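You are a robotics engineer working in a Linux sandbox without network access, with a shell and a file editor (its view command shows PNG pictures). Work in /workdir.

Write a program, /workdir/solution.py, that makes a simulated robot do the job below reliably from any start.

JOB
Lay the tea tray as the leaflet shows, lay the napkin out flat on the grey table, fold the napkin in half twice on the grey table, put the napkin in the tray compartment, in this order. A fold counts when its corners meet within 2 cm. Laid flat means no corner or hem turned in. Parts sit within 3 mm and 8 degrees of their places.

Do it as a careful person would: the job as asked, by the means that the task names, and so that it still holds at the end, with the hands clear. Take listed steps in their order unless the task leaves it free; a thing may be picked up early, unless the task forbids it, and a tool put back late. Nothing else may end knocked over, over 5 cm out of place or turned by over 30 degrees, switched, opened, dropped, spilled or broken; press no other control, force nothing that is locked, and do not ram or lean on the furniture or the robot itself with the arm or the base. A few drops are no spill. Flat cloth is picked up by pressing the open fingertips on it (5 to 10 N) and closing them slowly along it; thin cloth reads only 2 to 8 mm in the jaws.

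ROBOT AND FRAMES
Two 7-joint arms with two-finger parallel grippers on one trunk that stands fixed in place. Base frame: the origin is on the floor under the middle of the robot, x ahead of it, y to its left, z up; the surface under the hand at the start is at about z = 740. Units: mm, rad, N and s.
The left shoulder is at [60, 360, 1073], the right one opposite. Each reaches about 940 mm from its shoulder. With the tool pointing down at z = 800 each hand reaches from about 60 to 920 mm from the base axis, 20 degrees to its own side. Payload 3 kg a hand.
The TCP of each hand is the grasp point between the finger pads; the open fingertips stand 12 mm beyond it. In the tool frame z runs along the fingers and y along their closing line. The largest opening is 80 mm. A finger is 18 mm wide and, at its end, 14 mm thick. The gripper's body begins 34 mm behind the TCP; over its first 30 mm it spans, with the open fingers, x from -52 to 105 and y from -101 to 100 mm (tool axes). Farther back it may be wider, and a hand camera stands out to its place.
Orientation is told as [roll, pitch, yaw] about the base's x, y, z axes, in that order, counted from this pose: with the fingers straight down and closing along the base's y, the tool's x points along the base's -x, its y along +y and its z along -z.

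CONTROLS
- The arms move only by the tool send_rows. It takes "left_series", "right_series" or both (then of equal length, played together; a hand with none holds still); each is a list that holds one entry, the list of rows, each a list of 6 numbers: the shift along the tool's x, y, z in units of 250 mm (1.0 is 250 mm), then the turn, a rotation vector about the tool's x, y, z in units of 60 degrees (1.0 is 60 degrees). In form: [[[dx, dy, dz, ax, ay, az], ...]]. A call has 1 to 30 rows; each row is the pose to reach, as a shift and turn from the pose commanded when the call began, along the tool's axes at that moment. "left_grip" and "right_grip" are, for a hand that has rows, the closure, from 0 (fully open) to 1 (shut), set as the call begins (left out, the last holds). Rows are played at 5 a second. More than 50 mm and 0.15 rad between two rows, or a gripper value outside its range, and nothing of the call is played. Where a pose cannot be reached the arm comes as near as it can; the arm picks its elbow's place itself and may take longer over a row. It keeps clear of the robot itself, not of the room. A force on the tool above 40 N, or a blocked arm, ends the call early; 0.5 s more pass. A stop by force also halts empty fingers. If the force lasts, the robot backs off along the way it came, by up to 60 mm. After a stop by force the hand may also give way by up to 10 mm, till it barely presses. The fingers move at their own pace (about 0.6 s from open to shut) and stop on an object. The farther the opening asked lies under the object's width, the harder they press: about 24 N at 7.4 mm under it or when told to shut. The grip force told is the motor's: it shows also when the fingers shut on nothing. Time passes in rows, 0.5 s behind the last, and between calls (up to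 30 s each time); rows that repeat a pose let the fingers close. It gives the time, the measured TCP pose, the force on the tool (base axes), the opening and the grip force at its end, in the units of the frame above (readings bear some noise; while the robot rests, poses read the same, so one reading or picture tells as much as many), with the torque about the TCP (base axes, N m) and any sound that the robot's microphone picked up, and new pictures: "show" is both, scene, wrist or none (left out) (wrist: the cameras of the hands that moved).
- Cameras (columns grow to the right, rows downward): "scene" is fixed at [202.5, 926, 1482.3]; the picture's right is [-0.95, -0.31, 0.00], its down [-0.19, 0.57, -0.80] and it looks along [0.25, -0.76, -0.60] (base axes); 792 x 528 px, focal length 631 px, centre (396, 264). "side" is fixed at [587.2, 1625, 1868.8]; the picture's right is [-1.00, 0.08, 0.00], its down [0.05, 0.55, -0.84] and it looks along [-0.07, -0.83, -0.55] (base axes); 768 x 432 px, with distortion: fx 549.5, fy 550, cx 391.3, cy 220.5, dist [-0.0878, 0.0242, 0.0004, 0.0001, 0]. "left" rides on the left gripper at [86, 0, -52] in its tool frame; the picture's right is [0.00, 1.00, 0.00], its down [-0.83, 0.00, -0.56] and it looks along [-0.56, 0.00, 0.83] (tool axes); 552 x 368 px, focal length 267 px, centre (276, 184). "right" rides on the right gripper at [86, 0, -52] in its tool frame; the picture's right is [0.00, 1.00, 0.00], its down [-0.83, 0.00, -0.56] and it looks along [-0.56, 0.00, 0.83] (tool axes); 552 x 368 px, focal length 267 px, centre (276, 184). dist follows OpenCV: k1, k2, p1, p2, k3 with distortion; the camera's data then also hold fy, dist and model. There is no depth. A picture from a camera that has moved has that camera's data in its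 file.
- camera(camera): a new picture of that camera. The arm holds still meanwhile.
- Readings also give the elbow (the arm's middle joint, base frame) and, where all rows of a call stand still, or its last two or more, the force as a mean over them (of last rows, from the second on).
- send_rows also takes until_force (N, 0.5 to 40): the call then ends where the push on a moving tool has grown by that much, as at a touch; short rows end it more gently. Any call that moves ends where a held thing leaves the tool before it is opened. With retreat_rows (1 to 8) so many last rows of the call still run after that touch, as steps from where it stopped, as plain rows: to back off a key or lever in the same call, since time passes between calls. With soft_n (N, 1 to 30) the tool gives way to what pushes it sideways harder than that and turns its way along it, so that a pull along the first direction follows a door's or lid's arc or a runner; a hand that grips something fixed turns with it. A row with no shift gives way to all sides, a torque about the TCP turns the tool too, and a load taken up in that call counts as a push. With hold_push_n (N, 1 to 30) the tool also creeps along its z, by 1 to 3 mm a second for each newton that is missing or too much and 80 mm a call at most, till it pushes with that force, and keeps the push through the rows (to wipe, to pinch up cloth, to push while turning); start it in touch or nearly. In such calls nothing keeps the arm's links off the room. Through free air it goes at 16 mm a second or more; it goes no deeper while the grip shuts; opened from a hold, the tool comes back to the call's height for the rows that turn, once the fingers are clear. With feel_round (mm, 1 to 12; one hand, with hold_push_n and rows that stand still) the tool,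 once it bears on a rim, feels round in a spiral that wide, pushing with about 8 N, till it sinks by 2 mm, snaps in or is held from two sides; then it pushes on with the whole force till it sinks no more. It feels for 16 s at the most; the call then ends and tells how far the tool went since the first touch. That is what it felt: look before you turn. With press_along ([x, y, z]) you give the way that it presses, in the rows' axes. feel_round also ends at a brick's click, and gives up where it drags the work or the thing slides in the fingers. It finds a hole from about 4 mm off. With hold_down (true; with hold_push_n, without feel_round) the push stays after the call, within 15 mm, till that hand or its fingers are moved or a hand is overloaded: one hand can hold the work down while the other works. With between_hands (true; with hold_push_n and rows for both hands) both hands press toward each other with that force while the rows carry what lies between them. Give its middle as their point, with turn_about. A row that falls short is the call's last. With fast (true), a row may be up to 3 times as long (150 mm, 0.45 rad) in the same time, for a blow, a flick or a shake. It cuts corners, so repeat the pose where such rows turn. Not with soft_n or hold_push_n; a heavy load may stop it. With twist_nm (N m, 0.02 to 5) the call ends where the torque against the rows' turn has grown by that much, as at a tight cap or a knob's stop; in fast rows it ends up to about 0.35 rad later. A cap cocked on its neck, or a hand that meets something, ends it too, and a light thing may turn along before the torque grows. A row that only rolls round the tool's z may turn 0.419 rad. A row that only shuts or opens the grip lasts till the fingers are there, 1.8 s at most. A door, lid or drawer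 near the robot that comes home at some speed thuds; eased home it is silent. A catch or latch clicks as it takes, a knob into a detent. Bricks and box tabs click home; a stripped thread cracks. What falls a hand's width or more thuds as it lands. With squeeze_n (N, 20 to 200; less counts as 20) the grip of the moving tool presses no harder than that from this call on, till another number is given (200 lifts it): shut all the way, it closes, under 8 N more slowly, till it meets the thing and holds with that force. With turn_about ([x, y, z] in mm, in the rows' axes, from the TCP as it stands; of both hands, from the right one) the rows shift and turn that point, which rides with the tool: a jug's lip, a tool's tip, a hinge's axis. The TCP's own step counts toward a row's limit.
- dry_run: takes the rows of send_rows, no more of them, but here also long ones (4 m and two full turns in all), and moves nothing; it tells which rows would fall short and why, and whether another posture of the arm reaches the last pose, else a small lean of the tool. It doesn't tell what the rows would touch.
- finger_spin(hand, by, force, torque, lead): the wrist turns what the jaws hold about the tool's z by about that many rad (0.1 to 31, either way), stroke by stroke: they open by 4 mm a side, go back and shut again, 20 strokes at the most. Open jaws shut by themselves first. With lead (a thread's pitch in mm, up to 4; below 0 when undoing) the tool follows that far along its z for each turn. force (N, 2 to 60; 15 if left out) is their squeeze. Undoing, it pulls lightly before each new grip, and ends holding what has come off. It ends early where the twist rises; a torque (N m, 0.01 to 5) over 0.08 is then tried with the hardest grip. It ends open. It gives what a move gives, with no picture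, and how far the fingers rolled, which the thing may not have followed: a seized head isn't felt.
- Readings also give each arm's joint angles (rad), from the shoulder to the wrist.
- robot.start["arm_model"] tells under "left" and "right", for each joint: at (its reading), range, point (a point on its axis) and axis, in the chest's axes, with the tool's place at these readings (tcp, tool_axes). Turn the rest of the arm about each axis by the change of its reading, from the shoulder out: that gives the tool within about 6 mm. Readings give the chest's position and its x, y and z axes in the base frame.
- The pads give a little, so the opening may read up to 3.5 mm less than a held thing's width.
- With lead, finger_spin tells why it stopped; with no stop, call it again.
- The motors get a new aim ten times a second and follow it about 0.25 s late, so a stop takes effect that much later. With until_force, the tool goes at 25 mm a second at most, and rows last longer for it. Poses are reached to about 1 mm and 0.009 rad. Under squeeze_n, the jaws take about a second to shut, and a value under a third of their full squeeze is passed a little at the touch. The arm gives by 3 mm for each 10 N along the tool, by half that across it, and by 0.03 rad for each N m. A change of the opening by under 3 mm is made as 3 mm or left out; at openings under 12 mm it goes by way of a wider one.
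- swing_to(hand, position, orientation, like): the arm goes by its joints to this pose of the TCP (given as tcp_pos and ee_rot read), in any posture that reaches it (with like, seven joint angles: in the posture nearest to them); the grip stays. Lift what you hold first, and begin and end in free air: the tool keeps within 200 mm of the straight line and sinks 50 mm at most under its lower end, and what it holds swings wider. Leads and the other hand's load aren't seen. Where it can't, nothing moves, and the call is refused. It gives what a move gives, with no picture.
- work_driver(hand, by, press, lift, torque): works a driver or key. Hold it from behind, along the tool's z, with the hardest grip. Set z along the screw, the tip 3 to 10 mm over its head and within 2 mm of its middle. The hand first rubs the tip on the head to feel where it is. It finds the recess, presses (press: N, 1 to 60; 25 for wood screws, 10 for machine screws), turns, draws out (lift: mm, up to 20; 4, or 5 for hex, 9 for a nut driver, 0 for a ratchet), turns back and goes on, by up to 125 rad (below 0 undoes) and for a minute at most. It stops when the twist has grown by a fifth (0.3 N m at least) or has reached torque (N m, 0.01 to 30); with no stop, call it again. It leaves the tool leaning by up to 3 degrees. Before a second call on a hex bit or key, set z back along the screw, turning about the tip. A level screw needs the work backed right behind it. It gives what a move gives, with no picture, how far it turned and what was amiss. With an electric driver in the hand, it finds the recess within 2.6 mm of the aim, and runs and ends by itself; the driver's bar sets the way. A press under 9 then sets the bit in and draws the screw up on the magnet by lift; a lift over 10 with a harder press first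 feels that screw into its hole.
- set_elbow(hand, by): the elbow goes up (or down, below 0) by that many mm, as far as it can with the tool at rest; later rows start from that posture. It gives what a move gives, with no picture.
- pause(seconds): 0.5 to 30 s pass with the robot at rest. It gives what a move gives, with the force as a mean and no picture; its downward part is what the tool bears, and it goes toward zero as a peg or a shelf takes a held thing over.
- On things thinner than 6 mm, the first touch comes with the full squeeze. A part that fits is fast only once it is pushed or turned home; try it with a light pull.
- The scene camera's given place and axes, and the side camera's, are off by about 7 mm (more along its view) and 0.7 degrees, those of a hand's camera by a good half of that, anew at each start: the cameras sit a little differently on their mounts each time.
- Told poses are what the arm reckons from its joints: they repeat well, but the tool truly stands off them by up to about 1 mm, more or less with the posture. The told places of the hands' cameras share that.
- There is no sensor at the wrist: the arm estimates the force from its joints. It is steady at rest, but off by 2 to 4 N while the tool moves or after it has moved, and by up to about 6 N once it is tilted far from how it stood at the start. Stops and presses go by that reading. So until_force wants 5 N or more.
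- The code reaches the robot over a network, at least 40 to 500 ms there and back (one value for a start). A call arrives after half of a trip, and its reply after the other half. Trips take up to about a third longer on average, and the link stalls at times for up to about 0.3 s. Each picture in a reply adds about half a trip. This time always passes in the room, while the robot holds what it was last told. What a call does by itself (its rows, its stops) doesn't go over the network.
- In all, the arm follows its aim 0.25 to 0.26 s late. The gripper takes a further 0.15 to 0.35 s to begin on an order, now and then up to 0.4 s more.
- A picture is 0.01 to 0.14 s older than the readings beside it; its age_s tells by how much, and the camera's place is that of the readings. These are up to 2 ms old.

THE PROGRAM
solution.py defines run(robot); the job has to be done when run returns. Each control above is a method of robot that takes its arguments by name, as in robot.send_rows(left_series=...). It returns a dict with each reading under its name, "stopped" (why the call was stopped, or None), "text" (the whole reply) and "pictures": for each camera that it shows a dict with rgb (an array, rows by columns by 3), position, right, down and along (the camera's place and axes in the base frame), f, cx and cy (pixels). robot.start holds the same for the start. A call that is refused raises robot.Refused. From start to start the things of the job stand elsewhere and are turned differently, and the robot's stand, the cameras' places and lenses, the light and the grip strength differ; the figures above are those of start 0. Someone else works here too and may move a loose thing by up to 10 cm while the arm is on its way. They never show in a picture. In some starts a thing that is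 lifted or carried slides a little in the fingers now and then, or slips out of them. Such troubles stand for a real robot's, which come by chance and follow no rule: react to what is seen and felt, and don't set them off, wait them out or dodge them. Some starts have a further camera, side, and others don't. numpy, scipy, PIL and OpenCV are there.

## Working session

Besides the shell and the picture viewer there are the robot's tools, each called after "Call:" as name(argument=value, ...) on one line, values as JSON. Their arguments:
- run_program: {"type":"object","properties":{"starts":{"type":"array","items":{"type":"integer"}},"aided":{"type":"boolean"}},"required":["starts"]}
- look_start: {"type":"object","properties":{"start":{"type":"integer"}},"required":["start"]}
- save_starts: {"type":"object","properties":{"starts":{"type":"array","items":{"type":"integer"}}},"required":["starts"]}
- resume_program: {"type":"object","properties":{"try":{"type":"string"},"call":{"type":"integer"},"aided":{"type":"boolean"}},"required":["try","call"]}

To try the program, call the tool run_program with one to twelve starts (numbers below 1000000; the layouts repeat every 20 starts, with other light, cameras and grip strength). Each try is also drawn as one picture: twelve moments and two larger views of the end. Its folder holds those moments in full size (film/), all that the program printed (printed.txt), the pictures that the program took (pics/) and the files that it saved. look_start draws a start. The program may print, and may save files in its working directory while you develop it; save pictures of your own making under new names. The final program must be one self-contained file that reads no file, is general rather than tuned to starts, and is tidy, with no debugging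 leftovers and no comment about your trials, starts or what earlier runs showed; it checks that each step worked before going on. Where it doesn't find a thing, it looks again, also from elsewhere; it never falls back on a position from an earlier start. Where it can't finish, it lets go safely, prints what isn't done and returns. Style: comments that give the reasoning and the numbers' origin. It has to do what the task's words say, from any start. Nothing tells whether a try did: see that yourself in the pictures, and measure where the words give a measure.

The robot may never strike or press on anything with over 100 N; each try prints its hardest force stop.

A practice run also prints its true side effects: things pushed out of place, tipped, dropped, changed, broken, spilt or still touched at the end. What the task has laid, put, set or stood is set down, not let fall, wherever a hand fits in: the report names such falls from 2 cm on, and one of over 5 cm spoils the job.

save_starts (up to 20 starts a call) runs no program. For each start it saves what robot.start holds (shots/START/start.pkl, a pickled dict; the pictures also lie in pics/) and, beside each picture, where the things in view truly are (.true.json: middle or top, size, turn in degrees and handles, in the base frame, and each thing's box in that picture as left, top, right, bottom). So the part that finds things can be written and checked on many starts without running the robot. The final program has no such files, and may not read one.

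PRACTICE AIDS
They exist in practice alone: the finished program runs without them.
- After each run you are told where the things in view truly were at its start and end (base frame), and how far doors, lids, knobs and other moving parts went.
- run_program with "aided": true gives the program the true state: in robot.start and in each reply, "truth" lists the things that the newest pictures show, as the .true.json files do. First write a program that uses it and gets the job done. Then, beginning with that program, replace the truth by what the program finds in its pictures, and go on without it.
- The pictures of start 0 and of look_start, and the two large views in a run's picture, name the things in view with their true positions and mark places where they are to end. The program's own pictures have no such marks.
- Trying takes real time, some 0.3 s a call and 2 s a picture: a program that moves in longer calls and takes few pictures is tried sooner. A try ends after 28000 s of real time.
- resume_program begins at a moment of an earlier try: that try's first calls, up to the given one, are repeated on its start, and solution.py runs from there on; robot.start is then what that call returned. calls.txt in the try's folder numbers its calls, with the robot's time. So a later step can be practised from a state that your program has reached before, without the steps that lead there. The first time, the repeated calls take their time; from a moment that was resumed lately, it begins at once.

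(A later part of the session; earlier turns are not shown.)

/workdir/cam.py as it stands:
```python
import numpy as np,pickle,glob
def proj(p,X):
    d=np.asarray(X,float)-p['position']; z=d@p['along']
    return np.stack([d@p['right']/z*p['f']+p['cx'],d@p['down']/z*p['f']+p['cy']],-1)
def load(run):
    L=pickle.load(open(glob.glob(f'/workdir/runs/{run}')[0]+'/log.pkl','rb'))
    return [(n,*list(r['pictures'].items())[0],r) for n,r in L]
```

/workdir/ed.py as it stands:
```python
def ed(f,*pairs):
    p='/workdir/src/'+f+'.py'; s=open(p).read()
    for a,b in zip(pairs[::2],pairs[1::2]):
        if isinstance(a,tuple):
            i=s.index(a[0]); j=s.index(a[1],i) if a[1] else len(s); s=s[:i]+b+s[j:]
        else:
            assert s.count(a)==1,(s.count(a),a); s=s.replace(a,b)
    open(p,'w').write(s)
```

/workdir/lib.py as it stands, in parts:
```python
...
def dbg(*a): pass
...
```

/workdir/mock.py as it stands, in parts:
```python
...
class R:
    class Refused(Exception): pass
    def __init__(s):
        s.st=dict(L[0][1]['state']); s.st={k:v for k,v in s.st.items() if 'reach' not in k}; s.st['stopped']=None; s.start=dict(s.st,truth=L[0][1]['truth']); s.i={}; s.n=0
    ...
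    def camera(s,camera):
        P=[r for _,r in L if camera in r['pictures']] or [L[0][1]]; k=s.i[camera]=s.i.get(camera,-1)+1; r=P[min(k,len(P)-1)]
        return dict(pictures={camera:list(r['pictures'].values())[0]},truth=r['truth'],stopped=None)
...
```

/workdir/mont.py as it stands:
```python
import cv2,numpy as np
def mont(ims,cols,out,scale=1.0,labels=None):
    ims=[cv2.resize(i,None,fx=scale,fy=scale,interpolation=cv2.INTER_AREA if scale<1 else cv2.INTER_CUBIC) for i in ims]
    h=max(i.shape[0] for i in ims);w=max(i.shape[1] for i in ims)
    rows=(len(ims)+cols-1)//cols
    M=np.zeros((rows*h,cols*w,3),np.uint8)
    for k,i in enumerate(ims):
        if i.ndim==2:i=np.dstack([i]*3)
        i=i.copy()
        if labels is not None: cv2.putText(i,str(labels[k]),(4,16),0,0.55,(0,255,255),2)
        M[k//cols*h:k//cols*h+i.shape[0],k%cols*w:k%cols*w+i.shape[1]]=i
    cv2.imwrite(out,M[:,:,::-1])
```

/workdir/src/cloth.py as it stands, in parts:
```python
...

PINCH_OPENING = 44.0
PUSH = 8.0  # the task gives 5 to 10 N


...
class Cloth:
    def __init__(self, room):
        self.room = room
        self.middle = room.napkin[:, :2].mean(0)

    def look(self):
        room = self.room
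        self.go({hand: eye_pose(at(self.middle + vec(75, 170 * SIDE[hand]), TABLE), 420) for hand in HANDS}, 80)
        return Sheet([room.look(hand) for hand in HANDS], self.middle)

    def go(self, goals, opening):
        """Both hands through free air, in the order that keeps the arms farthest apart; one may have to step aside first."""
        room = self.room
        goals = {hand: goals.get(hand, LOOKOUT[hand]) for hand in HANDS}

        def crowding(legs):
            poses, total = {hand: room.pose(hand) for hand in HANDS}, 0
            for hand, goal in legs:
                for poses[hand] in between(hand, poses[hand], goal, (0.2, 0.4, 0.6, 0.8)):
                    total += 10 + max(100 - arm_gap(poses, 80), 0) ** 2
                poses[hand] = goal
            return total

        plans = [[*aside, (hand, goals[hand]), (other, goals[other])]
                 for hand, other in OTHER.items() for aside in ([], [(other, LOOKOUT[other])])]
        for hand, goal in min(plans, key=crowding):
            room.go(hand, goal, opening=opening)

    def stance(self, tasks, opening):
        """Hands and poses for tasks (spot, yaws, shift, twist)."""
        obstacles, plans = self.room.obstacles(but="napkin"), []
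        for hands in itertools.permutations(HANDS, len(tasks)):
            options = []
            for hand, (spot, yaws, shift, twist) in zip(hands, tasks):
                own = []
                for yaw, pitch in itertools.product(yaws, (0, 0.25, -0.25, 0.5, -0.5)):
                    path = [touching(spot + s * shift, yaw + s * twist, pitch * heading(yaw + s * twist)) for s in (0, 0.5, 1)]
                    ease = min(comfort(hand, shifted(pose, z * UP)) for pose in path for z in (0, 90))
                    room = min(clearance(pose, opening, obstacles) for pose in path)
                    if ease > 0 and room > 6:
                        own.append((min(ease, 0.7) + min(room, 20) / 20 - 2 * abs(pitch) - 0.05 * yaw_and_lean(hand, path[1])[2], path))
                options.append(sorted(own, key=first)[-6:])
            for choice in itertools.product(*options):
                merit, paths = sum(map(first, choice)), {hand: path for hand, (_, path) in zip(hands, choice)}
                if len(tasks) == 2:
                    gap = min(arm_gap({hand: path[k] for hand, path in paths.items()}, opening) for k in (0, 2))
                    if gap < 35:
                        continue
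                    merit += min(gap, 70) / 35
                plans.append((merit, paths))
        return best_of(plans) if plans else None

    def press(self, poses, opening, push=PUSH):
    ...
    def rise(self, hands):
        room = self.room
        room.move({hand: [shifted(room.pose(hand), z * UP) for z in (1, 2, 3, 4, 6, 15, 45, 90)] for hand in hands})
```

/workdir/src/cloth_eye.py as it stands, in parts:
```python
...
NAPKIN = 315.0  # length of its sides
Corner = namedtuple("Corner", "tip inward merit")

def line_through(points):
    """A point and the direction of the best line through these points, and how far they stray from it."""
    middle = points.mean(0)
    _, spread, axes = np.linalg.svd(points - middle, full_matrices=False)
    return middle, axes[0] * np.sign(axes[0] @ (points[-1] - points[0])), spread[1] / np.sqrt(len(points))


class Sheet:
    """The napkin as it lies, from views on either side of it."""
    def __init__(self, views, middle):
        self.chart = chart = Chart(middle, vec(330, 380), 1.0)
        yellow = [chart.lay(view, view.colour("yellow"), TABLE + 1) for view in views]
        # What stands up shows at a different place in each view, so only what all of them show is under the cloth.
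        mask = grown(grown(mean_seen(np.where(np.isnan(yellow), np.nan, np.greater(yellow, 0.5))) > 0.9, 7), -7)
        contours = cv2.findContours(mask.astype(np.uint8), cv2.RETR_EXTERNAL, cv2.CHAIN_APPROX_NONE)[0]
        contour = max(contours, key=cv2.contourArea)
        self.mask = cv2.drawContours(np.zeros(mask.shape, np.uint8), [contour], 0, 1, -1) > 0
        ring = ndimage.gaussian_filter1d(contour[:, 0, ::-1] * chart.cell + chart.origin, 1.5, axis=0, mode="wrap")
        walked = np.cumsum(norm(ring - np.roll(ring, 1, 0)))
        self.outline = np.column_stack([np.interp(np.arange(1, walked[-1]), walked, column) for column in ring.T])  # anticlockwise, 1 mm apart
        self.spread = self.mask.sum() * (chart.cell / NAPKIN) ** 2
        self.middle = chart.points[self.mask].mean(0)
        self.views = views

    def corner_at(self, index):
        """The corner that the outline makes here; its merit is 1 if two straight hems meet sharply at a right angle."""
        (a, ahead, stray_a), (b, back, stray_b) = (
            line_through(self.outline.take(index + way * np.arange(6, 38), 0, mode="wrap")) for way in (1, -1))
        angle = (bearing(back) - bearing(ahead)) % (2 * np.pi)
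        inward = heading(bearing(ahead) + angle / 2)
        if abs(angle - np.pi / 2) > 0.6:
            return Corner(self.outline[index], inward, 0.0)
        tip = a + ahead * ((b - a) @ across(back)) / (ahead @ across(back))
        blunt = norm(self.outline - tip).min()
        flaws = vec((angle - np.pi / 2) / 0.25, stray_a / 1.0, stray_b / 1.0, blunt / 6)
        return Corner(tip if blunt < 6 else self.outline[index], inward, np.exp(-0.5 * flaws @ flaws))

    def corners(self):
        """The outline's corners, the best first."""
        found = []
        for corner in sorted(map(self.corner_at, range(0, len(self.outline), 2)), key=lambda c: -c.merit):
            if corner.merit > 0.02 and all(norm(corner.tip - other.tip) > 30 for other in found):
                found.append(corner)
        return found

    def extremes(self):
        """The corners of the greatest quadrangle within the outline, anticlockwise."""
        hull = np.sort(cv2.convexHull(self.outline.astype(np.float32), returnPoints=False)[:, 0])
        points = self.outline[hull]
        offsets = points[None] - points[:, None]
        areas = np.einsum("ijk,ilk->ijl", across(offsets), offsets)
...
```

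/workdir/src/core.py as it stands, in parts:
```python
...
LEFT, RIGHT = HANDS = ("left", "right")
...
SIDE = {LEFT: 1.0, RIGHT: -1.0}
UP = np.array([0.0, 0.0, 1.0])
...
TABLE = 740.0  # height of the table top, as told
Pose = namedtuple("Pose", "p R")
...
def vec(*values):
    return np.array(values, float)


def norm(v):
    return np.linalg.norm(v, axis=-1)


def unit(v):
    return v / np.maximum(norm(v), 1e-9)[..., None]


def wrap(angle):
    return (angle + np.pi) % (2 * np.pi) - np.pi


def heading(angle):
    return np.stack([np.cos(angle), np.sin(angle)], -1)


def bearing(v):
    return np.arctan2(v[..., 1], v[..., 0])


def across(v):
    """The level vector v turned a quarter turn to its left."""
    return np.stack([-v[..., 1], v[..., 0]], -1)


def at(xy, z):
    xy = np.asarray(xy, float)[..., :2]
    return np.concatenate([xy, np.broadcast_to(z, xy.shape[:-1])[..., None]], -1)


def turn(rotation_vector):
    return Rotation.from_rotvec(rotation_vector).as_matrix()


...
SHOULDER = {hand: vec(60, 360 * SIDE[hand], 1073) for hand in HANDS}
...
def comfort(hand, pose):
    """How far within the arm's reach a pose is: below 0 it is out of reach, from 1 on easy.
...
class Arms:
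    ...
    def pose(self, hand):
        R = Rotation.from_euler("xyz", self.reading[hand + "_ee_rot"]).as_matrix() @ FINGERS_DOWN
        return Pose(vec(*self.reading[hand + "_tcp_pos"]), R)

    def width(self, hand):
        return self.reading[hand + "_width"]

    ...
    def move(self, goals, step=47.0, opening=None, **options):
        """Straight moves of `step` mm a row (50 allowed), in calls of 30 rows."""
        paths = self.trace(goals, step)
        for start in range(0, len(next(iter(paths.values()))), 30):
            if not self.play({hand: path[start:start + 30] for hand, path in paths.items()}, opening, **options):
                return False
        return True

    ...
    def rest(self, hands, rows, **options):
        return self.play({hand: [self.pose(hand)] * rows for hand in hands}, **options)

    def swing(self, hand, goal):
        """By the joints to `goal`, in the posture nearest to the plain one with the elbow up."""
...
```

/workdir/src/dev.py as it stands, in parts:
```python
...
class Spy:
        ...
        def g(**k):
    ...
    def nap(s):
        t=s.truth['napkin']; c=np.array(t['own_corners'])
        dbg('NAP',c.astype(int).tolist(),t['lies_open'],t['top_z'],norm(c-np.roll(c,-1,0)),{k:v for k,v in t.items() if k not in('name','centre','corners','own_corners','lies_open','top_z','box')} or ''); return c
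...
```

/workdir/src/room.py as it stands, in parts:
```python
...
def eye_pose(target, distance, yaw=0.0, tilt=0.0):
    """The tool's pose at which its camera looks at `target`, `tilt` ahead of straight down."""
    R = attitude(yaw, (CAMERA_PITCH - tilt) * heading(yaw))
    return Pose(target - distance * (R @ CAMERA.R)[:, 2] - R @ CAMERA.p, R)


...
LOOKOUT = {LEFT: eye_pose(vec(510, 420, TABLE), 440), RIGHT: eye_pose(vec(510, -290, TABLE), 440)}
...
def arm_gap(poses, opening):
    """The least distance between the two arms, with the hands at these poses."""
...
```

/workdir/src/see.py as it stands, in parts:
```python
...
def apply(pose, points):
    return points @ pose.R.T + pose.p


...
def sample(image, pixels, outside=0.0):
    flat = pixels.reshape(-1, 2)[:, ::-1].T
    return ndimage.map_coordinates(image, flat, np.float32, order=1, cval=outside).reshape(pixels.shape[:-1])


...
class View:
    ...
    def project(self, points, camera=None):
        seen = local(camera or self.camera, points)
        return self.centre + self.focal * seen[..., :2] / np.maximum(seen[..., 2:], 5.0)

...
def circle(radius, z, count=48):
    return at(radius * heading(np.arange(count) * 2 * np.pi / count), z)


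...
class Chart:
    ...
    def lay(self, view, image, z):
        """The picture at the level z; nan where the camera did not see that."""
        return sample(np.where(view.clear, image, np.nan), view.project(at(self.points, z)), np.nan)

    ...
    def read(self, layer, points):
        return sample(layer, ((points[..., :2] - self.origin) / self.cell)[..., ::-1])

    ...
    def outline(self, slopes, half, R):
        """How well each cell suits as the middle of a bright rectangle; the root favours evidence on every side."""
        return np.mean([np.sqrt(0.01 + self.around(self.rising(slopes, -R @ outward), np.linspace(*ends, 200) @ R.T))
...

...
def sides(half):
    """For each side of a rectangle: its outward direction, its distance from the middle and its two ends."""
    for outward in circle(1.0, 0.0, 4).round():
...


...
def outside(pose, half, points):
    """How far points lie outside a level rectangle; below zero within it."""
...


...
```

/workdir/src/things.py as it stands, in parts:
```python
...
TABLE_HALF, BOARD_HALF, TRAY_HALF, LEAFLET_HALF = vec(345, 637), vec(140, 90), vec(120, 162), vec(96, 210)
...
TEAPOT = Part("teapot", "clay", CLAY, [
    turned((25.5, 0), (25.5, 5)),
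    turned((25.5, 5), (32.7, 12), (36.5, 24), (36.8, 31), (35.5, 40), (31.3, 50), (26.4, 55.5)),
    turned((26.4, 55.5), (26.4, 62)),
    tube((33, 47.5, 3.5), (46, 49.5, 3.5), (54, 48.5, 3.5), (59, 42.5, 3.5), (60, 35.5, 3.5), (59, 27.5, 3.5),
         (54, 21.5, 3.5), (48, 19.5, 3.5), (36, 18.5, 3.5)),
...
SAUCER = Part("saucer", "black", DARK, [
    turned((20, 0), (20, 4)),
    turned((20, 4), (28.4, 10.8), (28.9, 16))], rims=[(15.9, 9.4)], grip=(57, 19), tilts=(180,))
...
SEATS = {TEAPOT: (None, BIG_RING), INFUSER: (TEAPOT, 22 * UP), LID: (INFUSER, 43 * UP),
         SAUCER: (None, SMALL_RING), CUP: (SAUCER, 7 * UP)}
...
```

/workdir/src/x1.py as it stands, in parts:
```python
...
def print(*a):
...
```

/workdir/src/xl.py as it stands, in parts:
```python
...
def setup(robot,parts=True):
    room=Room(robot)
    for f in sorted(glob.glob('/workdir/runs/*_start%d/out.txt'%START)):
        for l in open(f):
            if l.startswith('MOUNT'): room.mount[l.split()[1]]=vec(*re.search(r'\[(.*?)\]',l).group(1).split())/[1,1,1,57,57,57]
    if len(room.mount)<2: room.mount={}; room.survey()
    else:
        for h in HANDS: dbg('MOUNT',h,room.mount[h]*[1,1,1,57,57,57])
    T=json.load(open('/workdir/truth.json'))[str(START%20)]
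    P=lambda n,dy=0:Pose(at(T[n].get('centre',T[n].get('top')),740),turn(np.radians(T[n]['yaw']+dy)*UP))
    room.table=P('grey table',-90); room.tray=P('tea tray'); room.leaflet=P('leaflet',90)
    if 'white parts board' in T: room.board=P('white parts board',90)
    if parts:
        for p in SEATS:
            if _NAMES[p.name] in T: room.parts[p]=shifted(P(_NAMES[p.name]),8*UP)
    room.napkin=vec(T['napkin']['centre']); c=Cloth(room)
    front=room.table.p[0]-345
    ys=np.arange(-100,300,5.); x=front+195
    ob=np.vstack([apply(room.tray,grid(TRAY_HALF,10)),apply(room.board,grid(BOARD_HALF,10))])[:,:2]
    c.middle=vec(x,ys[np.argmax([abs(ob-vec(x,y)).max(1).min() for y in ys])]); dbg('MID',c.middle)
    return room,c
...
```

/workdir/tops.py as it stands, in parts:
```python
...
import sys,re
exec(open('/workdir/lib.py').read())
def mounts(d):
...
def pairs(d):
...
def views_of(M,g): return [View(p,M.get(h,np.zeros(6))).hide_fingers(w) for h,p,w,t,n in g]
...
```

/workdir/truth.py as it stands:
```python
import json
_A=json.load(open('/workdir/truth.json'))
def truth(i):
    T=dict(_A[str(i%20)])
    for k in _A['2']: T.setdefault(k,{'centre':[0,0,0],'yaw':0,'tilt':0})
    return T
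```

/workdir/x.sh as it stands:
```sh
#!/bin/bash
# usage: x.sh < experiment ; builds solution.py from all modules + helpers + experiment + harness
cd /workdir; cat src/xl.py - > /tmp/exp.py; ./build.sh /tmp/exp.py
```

View /workdir/v/a.jpg

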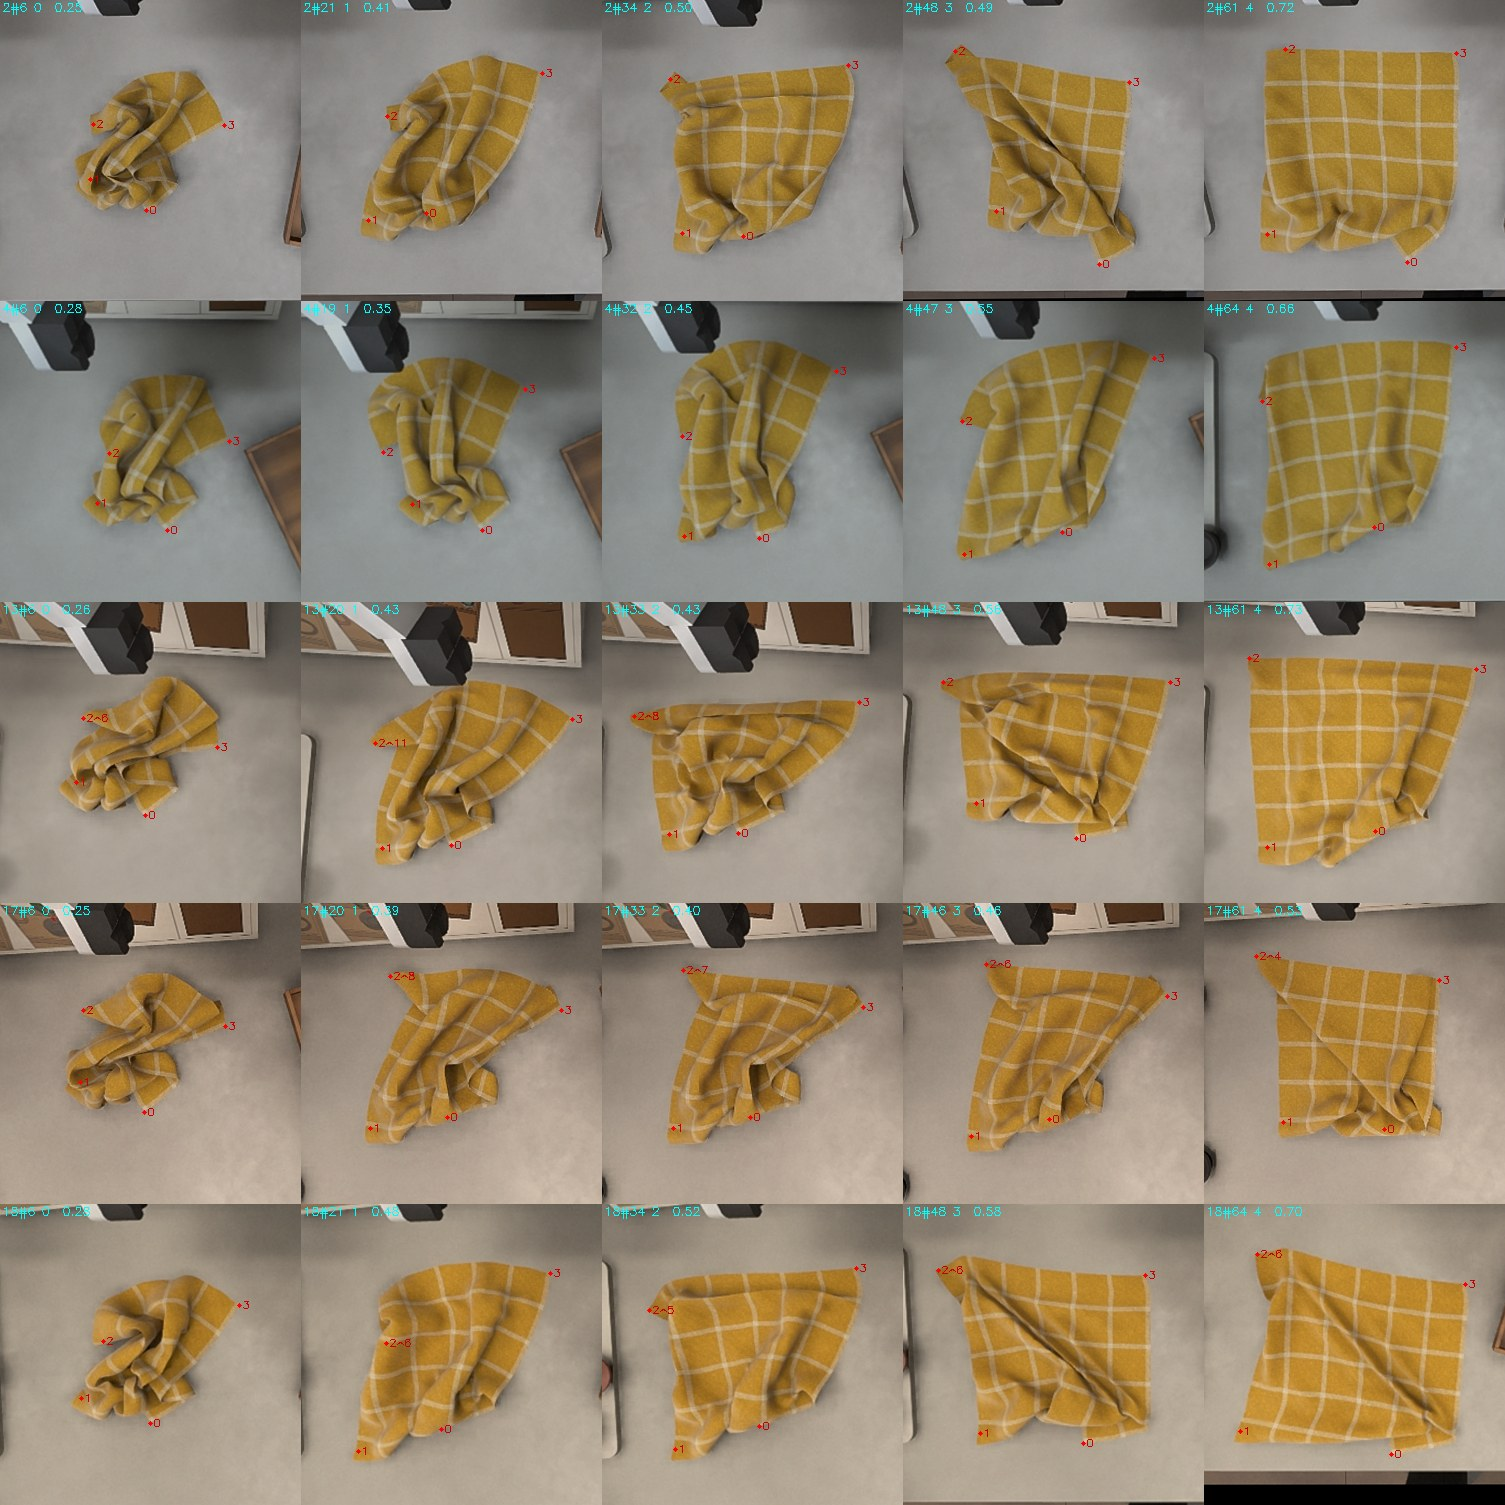

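```bash
cd /workdir; cat lib.py; cat > /tmp/a.py <<'E'
__name__='x'; exec(open('/workdir/tops.py').read())
for run in ('030_start14','030_start18'):
    M,G=pairs('/workdir/runs/'+run); g=list(G.values())[-1]; V=views_of(M,g); C=vec(*g[0][3]['own_corners']); C[:,2]=741
    for k in range(4):
      for d in (1,-1):
        u=unit(C[(k+d)%4]-C[k]); w=unit(C[(k-d)%4]-C[k]); t=np.arange(-6,64,2.)
        P=C[k]+t[:,None,None]*u+np.arange(12,30,2)[None,:,None]*w
        print(k,(k+d)%4,' '.join('%2d'%max(x,0) for x in np.mean([sample(v.saturation,v.project(P)).mean(1) for v in V],0)*100))
    print('   ',' '.join('%2d'%x for x in t))
E
python3 /tmp/a.py
```

```text
# dev: load the src modules into one namespace
import os,glob,pickle
def dbg(*a): pass
for _f in ('core','see','things','room','parts','cloth_eye','cloth'):
    if os.path.exists(f'/workdir/src/{_f}.py'): exec(compile(open(f'/workdir/src/{_f}.py').read(),_f+'.py','exec'))
from cam import load
from mont import mont
from truth import truth
np.set_printoptions(suppress=True,precision=2,linewidth=220)
def draw(pic,view,items,scale=2,crop=None):
    im=cv2.resize(pic['rgb'],None,fx=scale,fy=scale,interpolation=cv2.INTER_CUBIC)
    for pose,model in items:
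        for e in model(view,pose):
            for u in view.project(apply(pose,e.points)):
                if abs(u).max()<2000: cv2.circle(im,tuple(np.round(((u+.5)*scale-.5)*16).astype(int)),16,(0,255,255),-1,cv2.LINE_AA,4)
    return im
0 1  0  7 16 24 31 42 53 58 60 60 60 60 60 61 60 61 61 61 61 60 60 59 59 59 59 59 55 47 39 33 35 43 53 59 61
0 3  0  0  6 15 24 32 41 51 58 60 60 60 61 61 61 61 61 61 61 61 61 61 61 61 61 61 61 60 55 44 34 32 38 48 56
1 2  0  1  8 17 27 37 48 55 59 61 61 61 61 61 62 62 62 62 62 62 62 62 62 62 61 61 62 61 57 46 35 31 36 47 56
1 0  0  2 16 37 54 59 61 61 61 61 61 61 61 62 62 62 61 61 61 61 61 61 61 61 61 58 49 37 30 33 44 55 60 61 61
2 3  0  1  6 22 43 57 63 64 64 64 64 63 63 63 63 63 62 62 62 62 62 61 61 61 58 53 43 35 35 42 54 60 62 62 63
2 1  0  1  7 22 42 56 62 63 63 63 63 63 63 63 63 63 62 63 63 63 63 62 62 62 61 58 49 38 32 35 45 57 62 63 63
3 0  1  5 18 39 56 61 63 63 63 63 63 63 63 63 63 63 63 63 63 63 63 63 63 63 61 57 47 36 31 36 47 58 62 63 63
3 2  3 11 20 28 36 48 58 62 63 63 63 63 63 63 63 63 63 63 63 63 63 63 63 63 63 63 63 60 50 37 31 35 47 58 62
    -6 -4 -2  0  2  4  6  8 10 12 14 16 18 20 22 24 26 28 30 32 34 36 38 40 42 44 46 48 50 52 54 56 58 60 62
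0 1  8 18 26 34 46 56 60 61 61 62 62 62 62 62 61 61 61 61 61 61 62 62 61 61 61 61 58 49 37 31 34 45 57 61 62
0 3  2  5 15 24 31 38 50 59 62 62 62 62 62 61 61 61 61 61 61 61 61 60 60 60 60 60 60 60 56 46 36 32 37 49 58
1 2  1  9 19 28 36 47 56 59 60 59 59 60 60 61 62 63 63 64 64 64 64 63 63 63 62 62 60 53 41 33 34 43 54 60 62
1 0  0  0  5 20 42 57 62 62 62 62 62 62 61 61 61 61 61 61 61 61 61 61 61 61 61 58 48 36 32 36 47 58 61 62 61
2 3  1  6 21 42 58 64 66 66 66 65 65 65 64 64 64 63 63 62 62 63 63 63 63 63 58 46 35 33 42 55 62 63 63 64 64
2 1  0  1  6 20 41 56 62 63 64 63 63 63 64 64 64 64 64 64 64 64 64 64 64 64 62 55 41 34 36 48 59 63 64 64 64
3 0  0  0  4 16 38 56 63 64 64 64 64 64 64 64 64 64 64 65 64 64 65 64 64 64 64 62 55 42 33 33 42 54 61 63 63
3 2  8 17 25 33 43 55 62 64 64 64 64 64 64 64 64 64 64 64 64 64 64 64 64 64 64 64 62 55 42 34 35 44 57 63 64
    -6 -4 -2  0  2  4  6  8 10 12 14 16 18 20 22 24 26 28 30 32 34 36 38 40 42 44 46 48 50 52 54 56 58 60 62
```

```bash
cd /workdir; cat > ds.py <<'E'
# dataset of napkin looks: ds(runs) yields (name, views, truth, middle)
__name__='x'; exec(open('/workdir/tops.py').read())
def ds(*runs):
    for r in runs:
        for d in sorted(glob.glob(f'/workdir/runs/{r}*')):
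            M,G=pairs(d)
            for tag,g in G.items():
                t=g[0][3] or g[-1][3]
                if t and len(g)==2: yield d.split('/')[-1].replace('_start','_')+g[-1][4],views_of(M,g),t,vec(*t['centre'])[:2]
E
cat > /tmp/a.py <<'E'
exec(open('/workdir/ds.py').read())
R=[]
for name,V,t,m in ds('026','028','030'):
    s=Sheet(V,m); C=vec(*t['own_corners']); O=s.outline
    sat=[s.chart.lay(v,v.saturation,741) for v in V]; pale=[np.clip(1-x/np.nanpercentile(x[s.mask],60),0,1) for x in sat]
    R.append((name,C,O,s.chart.origin,[np.nan_to_num(p,nan=1).astype(np.float16) for p in pale],np.packbits(s.mask),t['lies_open']))
pickle.dump(R,open('/tmp/ds.pkl','wb')); print(len(R))
E
time python3 /tmp/a.py; cat > /tmp/b.py <<'E'
exec(open('/workdir/lib.py').read())
R=pickle.load(open('/tmp/ds.pkl','rb')); T=[];F=[]
for name,C,O,org,pale,mask,lo in R:
    if name[:3]!='030' : continue
    a=np.roll(O,-18,0)-O; b=np.roll(O,18,0)-O; ang=(bearing(b)-bearing(a))%(2*np.pi)
    for i in np.flatnonzero((ang==ndimage.minimum_filter1d(ang,31,mode='wrap'))&(ang<2.1)):
        d=norm(C[:,:2]-O[i]); inw=bearing(a[i])+ang[i]/2; u,v=heading(inw+vec(-1,1)*np.pi/4); t=np.arange(-12,68)
        P=O[i]+t[:,None,None]*u+t[None,:,None]*v
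        im=np.mean([sample(p.astype(np.float32),(P-org)[...,::-1]) for p in pale],0); im=np.repeat((im**.7*255).astype(np.uint8)[...,None],3,2)
        cv2.putText(im,'%d:%d'%(d.argmin(),d.min()),(0,9),0,.33,(0,0,255),1)
        if lo<.8: (T if d.min()<9 else F).append(im)
print(len(T),len(F)); z=np.zeros((80,80,3),np.uint8)
def blk(L): L=L[:90]; L=L+[z]*(-len(L)%18); return np.vstack([np.hstack(L[i:i+18]) for i in range(0,len(L),18)])
cv2.imwrite('/workdir/v/a.jpg',np.vstack([blk(T),np.zeros((10,1440,3),np.uint8),blk(F)]))
E
python3 /tmp/b.py
```

```text
132
109 67
real	0m36.000s
user	0m31.912s
sys	0m4.215s
```

View /workdir/v/a.jpg

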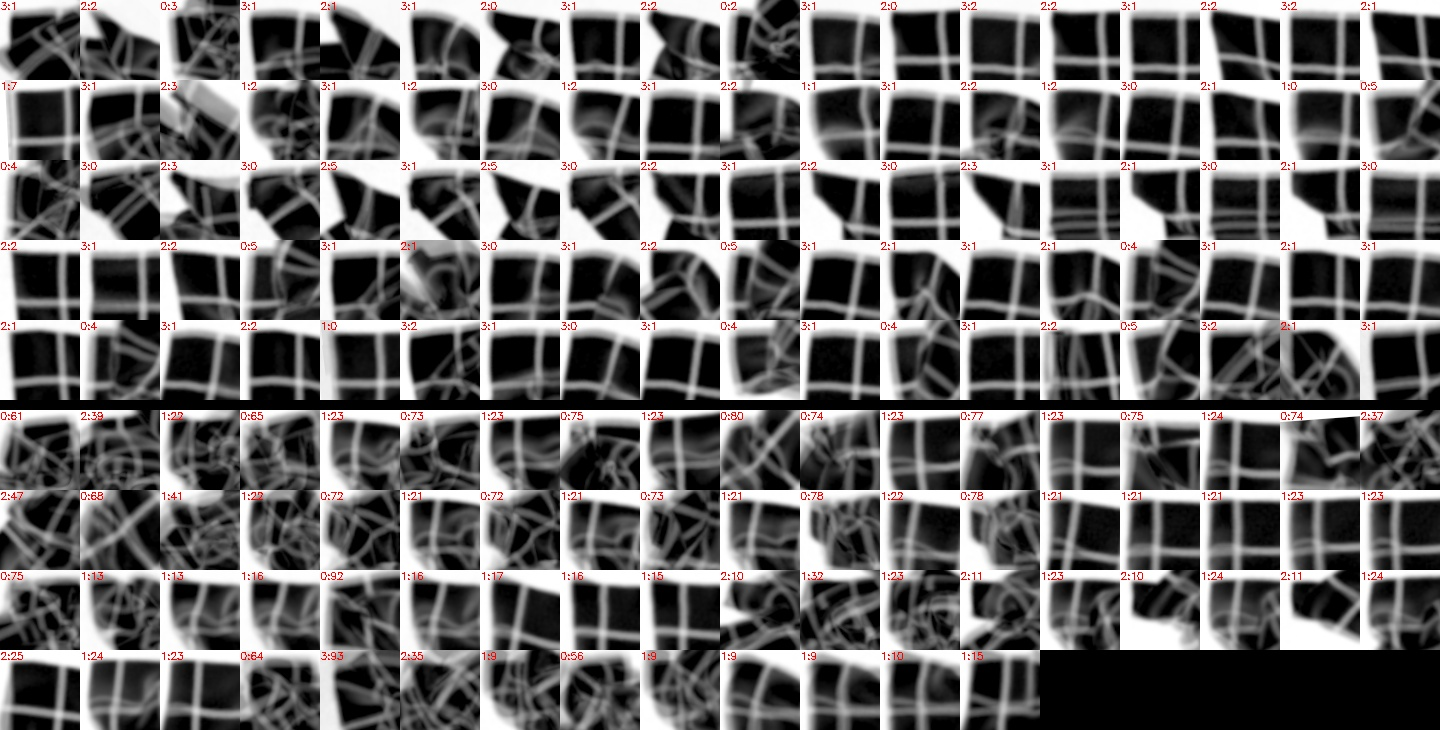

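```bash
cd /workdir; sed -n 1,45p src/things.py | grep -E "^[A-Z_, ]+ =" | cut -c1-170; cat > /tmp/a.py <<'E'
exec(open('/workdir/lib.py').read())
import json
TT=json.load(open('truth.json')); ims=[]
for i in range(20):
    T=TT[str(i)]; P=lambda n,dy=0:Pose(at(T[n].get('centre',T[n].get('top')),740),turn(np.radians(T[n]['yaw']+dy)*UP))
    im=np.full((230,380,3),255,np.uint8); px=lambda p:np.round(np.stack([(680-p[...,1])*.29,(860-p[...,0])*.29],-1)).astype(np.int32)
    def rect(p,h,col): cv2.polylines(im,[px(apply(p,at(vec([1,1],[1,-1],[-1,-1],[-1,1])*h,0)))],True,col,1,cv2.LINE_AA)
    tray=P('tea tray'); rect(P('grey table',-90),TABLE_HALF,(0,0,0)); rect(tray,TRAY_HALF,(0,80,160)); rect(P('leaflet',90),LEAFLET_HALF,(160,0,0))
    if 'white parts board' in T: rect(P('white parts board',90),BOARD_HALF,(120,120,120))
    cv2.circle(im,tuple(px(apply(tray,SEATS[TEAPOT][1]))),12,(0,0,200),-1); cv2.circle(im,tuple(px(apply(tray,SEATS[SAUCER][1]))),9,(0,150,0),-1)
    for h in HANDS: cv2.circle(im,tuple(px(SHOULDER[h])),int(350*.29),(0,0,255),1)
    cv2.fillPoly(im,[px(vec(*T['napkin']['own_corners']))],(0,200,230)); n=vec(*T['napkin']['centre'])
    rect(Pose(vec(P('leaflet',90).p[0]-LEAFLET_HALF[0]-180,n[1],0),np.eye(3)),vec(158,158),(0,170,200))
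    cv2.putText(im,str(i),(2,14),0,.5,(0,0,0),1); ims.append(im[:200])
cv2.imwrite('v/a.jpg',np.vstack([np.hstack(ims[i:i+4]) for i in range(0,20,4)]))
E
python3 /tmp/a.py
```

```text
TABLE_HALF, BOARD_HALF, TRAY_HALF, LEAFLET_HALF = vec(345, 637), vec(140, 90), vec(120, 162), vec(96, 210)
BOARD_TOP, TRAY_FLOOR, TRAY_RIM, TRAY_WALL, LEAFLET_TOP = 8.0, 8.0, 24.0, 5.75, 265.0
BIG_RING, SMALL_RING, COMPARTMENT = vec(-43, 104.1, TRAY_FLOOR), vec(74.2, 104.1, TRAY_FLOOR), vec(0, -55, TRAY_FLOOR)
COMPARTMENT_HALF, DIVIDER_Y = vec(113, 100), 52.0
```

View /workdir/v/a.jpg

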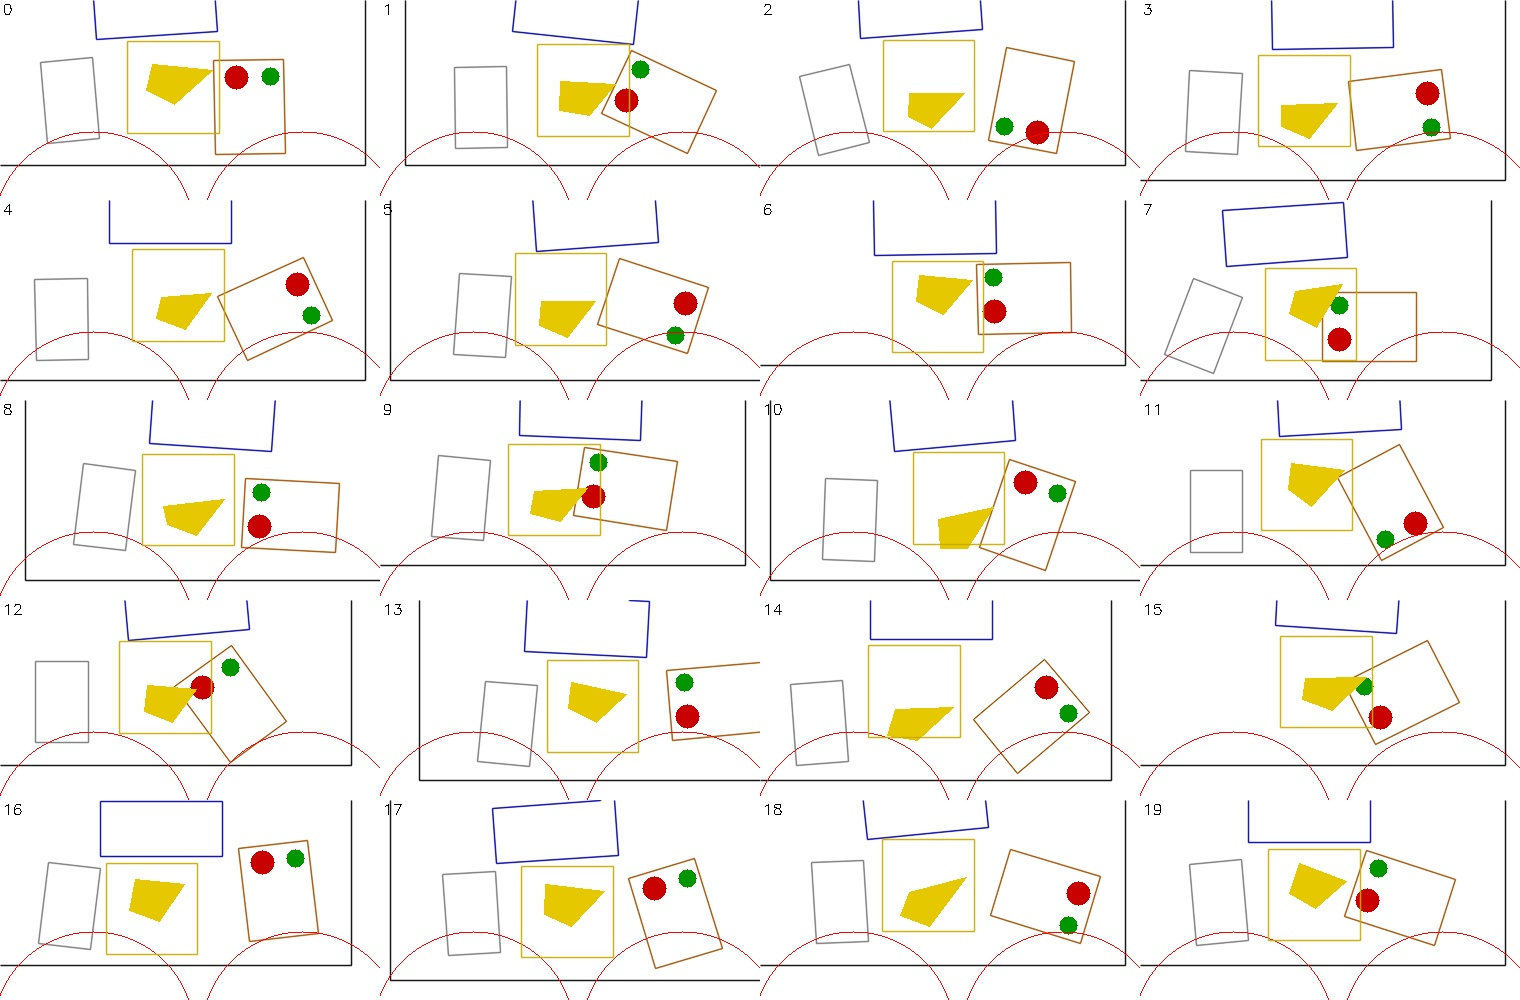

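```bash
cd /workdir; python3 - <<'E'
from ed import ed
ed('cloth_eye',('    def corner_at(self',None),'''    def corner_at(self, index):
        """The corner that the outline makes here, and how sure it is that this is one of the napkin's own."""
        (a, ahead, _), (b, back, _) = (
            line_through(self.outline.take(index + way * np.arange(5, 28), 0, mode="wrap")) for way in (1, -1))
        angle = (bearing(back) - bearing(ahead)) % (2 * np.pi)
        tip, inward = self.outline[index], heading(bearing(ahead) + angle / 2)
        own = np.array(SPY.truth['napkin']['own_corners'])
        return Corner(tip, inward, float(angle < 2.0 and norm(own - at(tip, 741)).min() < 8))

    def corners(self):
        """Where the outline turns most sharply, anticlockwise."""
        ahead, back = (bearing(np.roll(self.outline, -14 * way, 0) - self.outline) for way in (1, -1))
        angles = (back - ahead) % (2 * np.pi)
        sharpest = angles == ndimage.minimum_filter1d(angles, 25, mode="wrap")
        return [self.corner_at(index) for index in np.flatnonzero(sharpest & (angles < 2.95))]

    def handles(self):
        """Four corners to spread it by, in the order of DIAGONALS: those that span most, by preference its own."""
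        corners = self.corners()
        tips, _, sure = map(np.array, zip(*corners))
        fours = np.array(list(itertools.combinations(range(len(corners)), 4)))
        a, b, c, d = tips[fours.T]
        four = fours[np.argmax(np.sum(across(c - a) * (d - b), 1) * np.prod(1 + 0.6 * sure[fours], 1))]
        four = max((np.roll(four, k) for k in range(4)), key=lambda order: np.sum(tips[order] * DIAGONALS))
        return [corners[k] for k in four]
''','Corner = namedtuple("Corner", "tip inward merit")','''DIAGONALS = vec([1, 1], [-1, 1], [-1, -1], [1, -1])  # far left, near left, near right, far right
Corner = namedtuple("Corner", "tip inward sure")''')
ed('cloth',('    def __init__','    def go('),'''    def __init__(self, room):
        self.room = room
        self.place = None

    def choose_place(self, with_board=True):
        """The middle of a clear square for the napkin, well away from the shoulders, and the room round it."""
        room, middles = self.room, self.room.chart.points[::2, ::2].reshape(-1, 2)
        hems = middles[:, None] + np.vstack([np.linspace(*ends, 22) for _, _, ends in sides(vec(1, 1) * NAPKIN / 2)])[:, :2]
        things = [(room.tray, TRAY_HALF), (room.leaflet, LEAFLET_HALF)] + with_board * [(room.board, BOARD_HALF)]
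        margin = np.min([outside(*thing, hems) for thing in things] + [-outside(room.table, TABLE_HALF, hems)], (0, 2))
        reach = norm(hems[:, :, None] - vec(*SHOULDER.values())[:, :2])
        best = np.argmax(np.minimum(margin, 25) + 0.1 * np.minimum(margin, 50) - 0.02 * reach.max((1, 2))
                         + 0.2 * np.minimum(reach.min((1, 2)), PRESS_FROM) - np.maximum(abs(middles[:, 1]), 250))
        return middles[best], margin[best]

    def look(self):
        """The napkin from four places: what stands up hides something else from each."""
        room, views = self.room, []
        for x in (self.place[0] - 180, min(self.place[0] + 50, 560)):
            ahead = self.place[0] + 40 - x  # aimed beyond the middle, which puts the fingers beyond the far hem
            poses = {hand: eye_pose(at(self.place + vec(40, 175 * SIDE[hand]), TABLE), np.hypot(ahead, 370), tilt=np.arctan2(ahead, 370))
                     for hand in HANDS}
            room.move({hand: [pose, pose] for hand, pose in poses.items()}) if views else self.go(poses, 80)
            views += [room.look(hand) for hand in HANDS]
        return Sheet(views, self.place)

''',
'PUSH = 8.0  # the task gives 5 to 10 N','''PUSH = 8.0  # the task gives 5 to 10 N
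PRESS_FROM = 345.0  # nearer to its shoulder than this an arm is so stiff that a pressing hand bounces''',
'''                    if ease > 0 and room > 6:''','''                    if ease > 0 and room > 6 and min(norm((pose.p - SHOULDER[hand])[:2]) for pose in path) > PRESS_FROM:''')
open('src/cloth.py','a').write('''
    def drag(self, paths, opening=0):
        """Slides the cloth under the fingertips, which grip it far better than the table does."""
        room = self.room
        try:
            self.press({hand: path[0] for hand, path in paths.items()}, opening, 6)
            room.move({hand: Pose(at(path[-1].p, room.pose(hand).p[2]), path[-1].R) for hand, path in paths.items()}, step=12, hold_push_n=6)
        finally:
            self.rise(paths)

    def pulls(self, sheet):
        """Ways to pull one or two corners toward their places: the gain, which corners, and the tasks for stance()."""
        tips, inward, sure = map(np.array, zip(*sheet.handles()))
        wanted = self.place + DIAGONALS * NAPKIN / 2 - tips
        # A corner is pulled outward, to within 50 degrees: dragged more sideways, it goes under the rest.
        outward = bearing(tips - sheet.middle)
        ways = heading(outward + np.clip(wrap(bearing(wanted) - outward), -0.9, 0.9))
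        buried = sure * np.maximum(150 - norm(tips - sheet.middle), 0)  # close to the heap, it would be covered next
        steps = ways * np.clip(np.sum(wanted * ways, 1), buried, 100)[:, None]
        for which in [*itertools.combinations(range(4), 1), *itertools.combinations(range(4), 2)]:
            which = list(which)
            for share in (1, 0.5):
                shifts, gain = np.zeros((4, 2)), 0
                shifts[which] = share * steps[which]
                if len(which) == 2:
                    (a, b), (new_a, new_b) = tips[which], (tips + shifts)[which]
                    now, then, along = norm(b - a), norm(new_b - new_a), unit(new_b - new_a)
                    # Less cloth lies between corners that are only folds, and a taut diagonal draws up a ridge.
                    doubt = np.sum(1 - sure[which])
                    full = NAPKIN * 2 ** 0.5 - 10 - 35 * doubt if which[1] - which[0] == 2 else NAPKIN + 6 - 20 * doubt
                    span = min(max(then, now + 30), now + 150, max(full, now))
                    slack = abs(span - then) / 2
                    slide = np.clip((wanted - shifts)[which].mean(0) @ along, -slack, slack)
                    shifts[which] += along * (slide + vec(-0.5, 0.5) * (span - then))[:, None]
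                    gain = span - now
                gain += 0.3 * np.sum(norm(wanted) - norm(wanted - shifts)) + 3 * share * buried[which].sum()
                new = tips + shifts
                twists = wrap(bearing(unit(np.roll(new, 1, 0) - new) + unit(np.roll(new, -1, 0) - new)) - bearing(inward))
                twists = np.clip(twists, -norm(shifts) / 70, norm(shifts) / 70)
                yield gain, tuple(which), [(sheet.foothold(tips[k]), ANY_YAW, shifts[k], twists[k]) for k in which]
''')
ed('cloth','PINCH_OPENING = 44.0','PINCH_OPENING = 44.0\nANY_YAW = np.radians(np.arange(0, 360, 30))')
open('src/cloth_eye.py','a').write('''
    def foothold(self, point, depth=12):
        """The nearest spot that is at least `depth` within the outline."""
        spots = self.chart.points[self.depth > depth]
        return spots[norm(spots - point).argmin()]
''')
ed('cloth_eye','        self.views = views\n','        self.views = views\n        self.depth = ndimage.distance_transform_edt(self.mask)\n')
s=open('src/xl.py').read()
s=s[:s.index("    front=room.table.p[0]-345")]+'''    c.place,m=c.choose_place(); dbg('MID',c.place,m)
    return room,c
NS=[0]
def see(c,tag=''):
    SPY.tag='top%d %s'%(NS[0],tag); s=c.look(); SPY.tag=''; NS[0]+=1
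    dbg('SEE',NS[0]-1,tag,'call',SPY.n,'spread',s.spread,[(k.tip.round().astype(int).tolist(),round(float(k.sure),2)) for k in s.handles()]); s.true=SPY.nap()[:,:2]
    return s
def pic(room,h,tag,k=None):
    SPY.tag=tag; room.robot.camera(camera=h); SPY.tag=''
    dbg('PIC',tag,'call',SPY.n,room.pose(h).p,'w',room.width(h),SPY.truth['napkin']['own_corners'][k] if k is not None else '')
def home(room):
    for h in HANDS: room.swing(h,LOOKOUT[h])
def spread_step(c,s,tried,least=0):
    for gain,ks,tasks in sorted(((g*0.35**tried.get(ks,0),ks,t) for g,ks,t in c.pulls(s)),key=first,reverse=True):
        if gain<least: return None
        P=c.stance(tasks,0)
        if P: break
        dbg('  nostance',ks,gain)
    dbg('PULL',ks,gain,list(P),[(t[2].round().tolist(),round(t[3],1)) for t in tasks]) 
    for k in tried: tried[k]*=0.6
    tried[ks]=tried.get(ks,0)+1
    try: c.drag(P)
    except Failed as e: dbg('FAILED',e)
    return ''.join(map(str,ks))
'''
open('src/xl.py','w').write(s)
s=open('ds.py').read().replace("len(g)==2","len(g)>=2"); open('ds.py','w').write(s)
E
./x.sh <<'E'
def run(robot):
    room,c=setup(robot); home(room); tried={}
    s=see(c)
    for i in range(8):
        t=spread_step(c,s,tried,3)
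        if t is None: break
        s=see(c,t)
E
for s in 2 17; do python3 mock.py 030_$s; grep -E "PULL|MID|nost|FAILED" /tmp/m_start$s/out.txt | head -12| sed 's/np.float64//g'; done
cat > /tmp/a.py <<'E'
exec(open('/workdir/lib.py').read())
for place in (vec(470,220),vec(585,150),vec(585,-60),vec(480,-60),vec(480,50)):
  for x in (place[0] - 180, min(place[0] + 50, 560)):
    ahead = place[0] + 40 - x
    poses = {hand: eye_pose(at(place + vec(40, 175 * SIDE[hand]), TABLE), np.hypot(ahead, 370), tilt=np.arctan2(ahead, 370)) for hand in HANDS}
    print(place,x,poses[LEFT].p,vec(*[comfort(h,p) for h,p in poses.items()]),arm_gap(poses,80))
E
python3 /tmp/a.py
```

```text
1626 solution.py
calls 113 time 21 ok
MID [546.  86.] 33.3
  nostance (0, 2) 203.1
  nostance (1, 2) 187.0
PULL (1, 3) 181.7 ['left', 'right'] [([-39.0, 37.0], (0.3)), ([94.0, -34.0], (0.7))]
  nostance (2, 3) 216.3
PULL (0, 3) 169.3 ['left', 'right'] [([82.0, 22.0], (0.3)), ([83.0, -55.0], (-0.2))]
PULL (0, 2) 115.7 ['left', 'right'] [([74.0, 40.0], (0.0)), ([30.0, -33.0], (-0.1))]
  nostance (2, 3) 92
  nostance (0, 1) 66
  nostance (2, 3) 61.4
  nostance (0, 1) 52.9
PULL (0, 3) 31.4 ['left', 'right'] [([99.0, -2.0], (-0.0)), ([100.0, -2.0], (-0.1))]
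calls 121 time 21 ok
MID [462.   8.] 25.4
  nostance (0, 2) 192.4
PULL (1, 3) 168.7 ['left', 'right'] [([-97.0, 24.0], (0.5)), ([47.0, -27.0], (0.8))]
  nostance (0, 2) 152.1
  nostance (2, 3) 146.5
  nostance (1, 2) 129.0
  nostance (0, 2) 81.9
  nostance (0, 1) 76
PULL (0, 3) 70.2 ['left', 'right'] [([1.0, 28.0], (-0.1)), ([49.0, -23.0], (0.6))]
  nostance (2, 3) 167.5
  nostance (0, 1) 105.2
PULL (0, 2) 94.2 ['left', 'right'] [([51.0, -10.0], (-0.2)), ([-8.0, -48.0], (0.3))]
[470. 220.] 290.0 [ 372.75  395.   1052.97] [1. 1.] 100.0
[470. 220.] 520.0 [ 559.5   395.   1017.59] [1.   0.31] 100.0
[585. 150.] 405.0 [ 487.75  325.   1052.97] [1. 1.] 100.0
[585. 150.] 560 [ 617.15  325.   1027.33] [1.   0.58] 100.0
[585. -60.] 405.0 [ 487.75  115.   1052.97] [1. 1.] 100.0
[585. -60.] 560 [ 617.15  115.   1027.33] [1. 1.] 100.0
[480. -60.] 300.0 [ 382.75  115.   1052.97] [1. 1.] 100.0
[480. -60.] 530.0 [ 569.5   115.   1017.59] [1. 1.] 100.0
[480.  50.] 300.0 [ 382.75  225.   1052.97] [1. 1.] 100.0
[480.  50.] 530.0 [ 569.5   225.   1017.59] [1. 1.] 100.0
```

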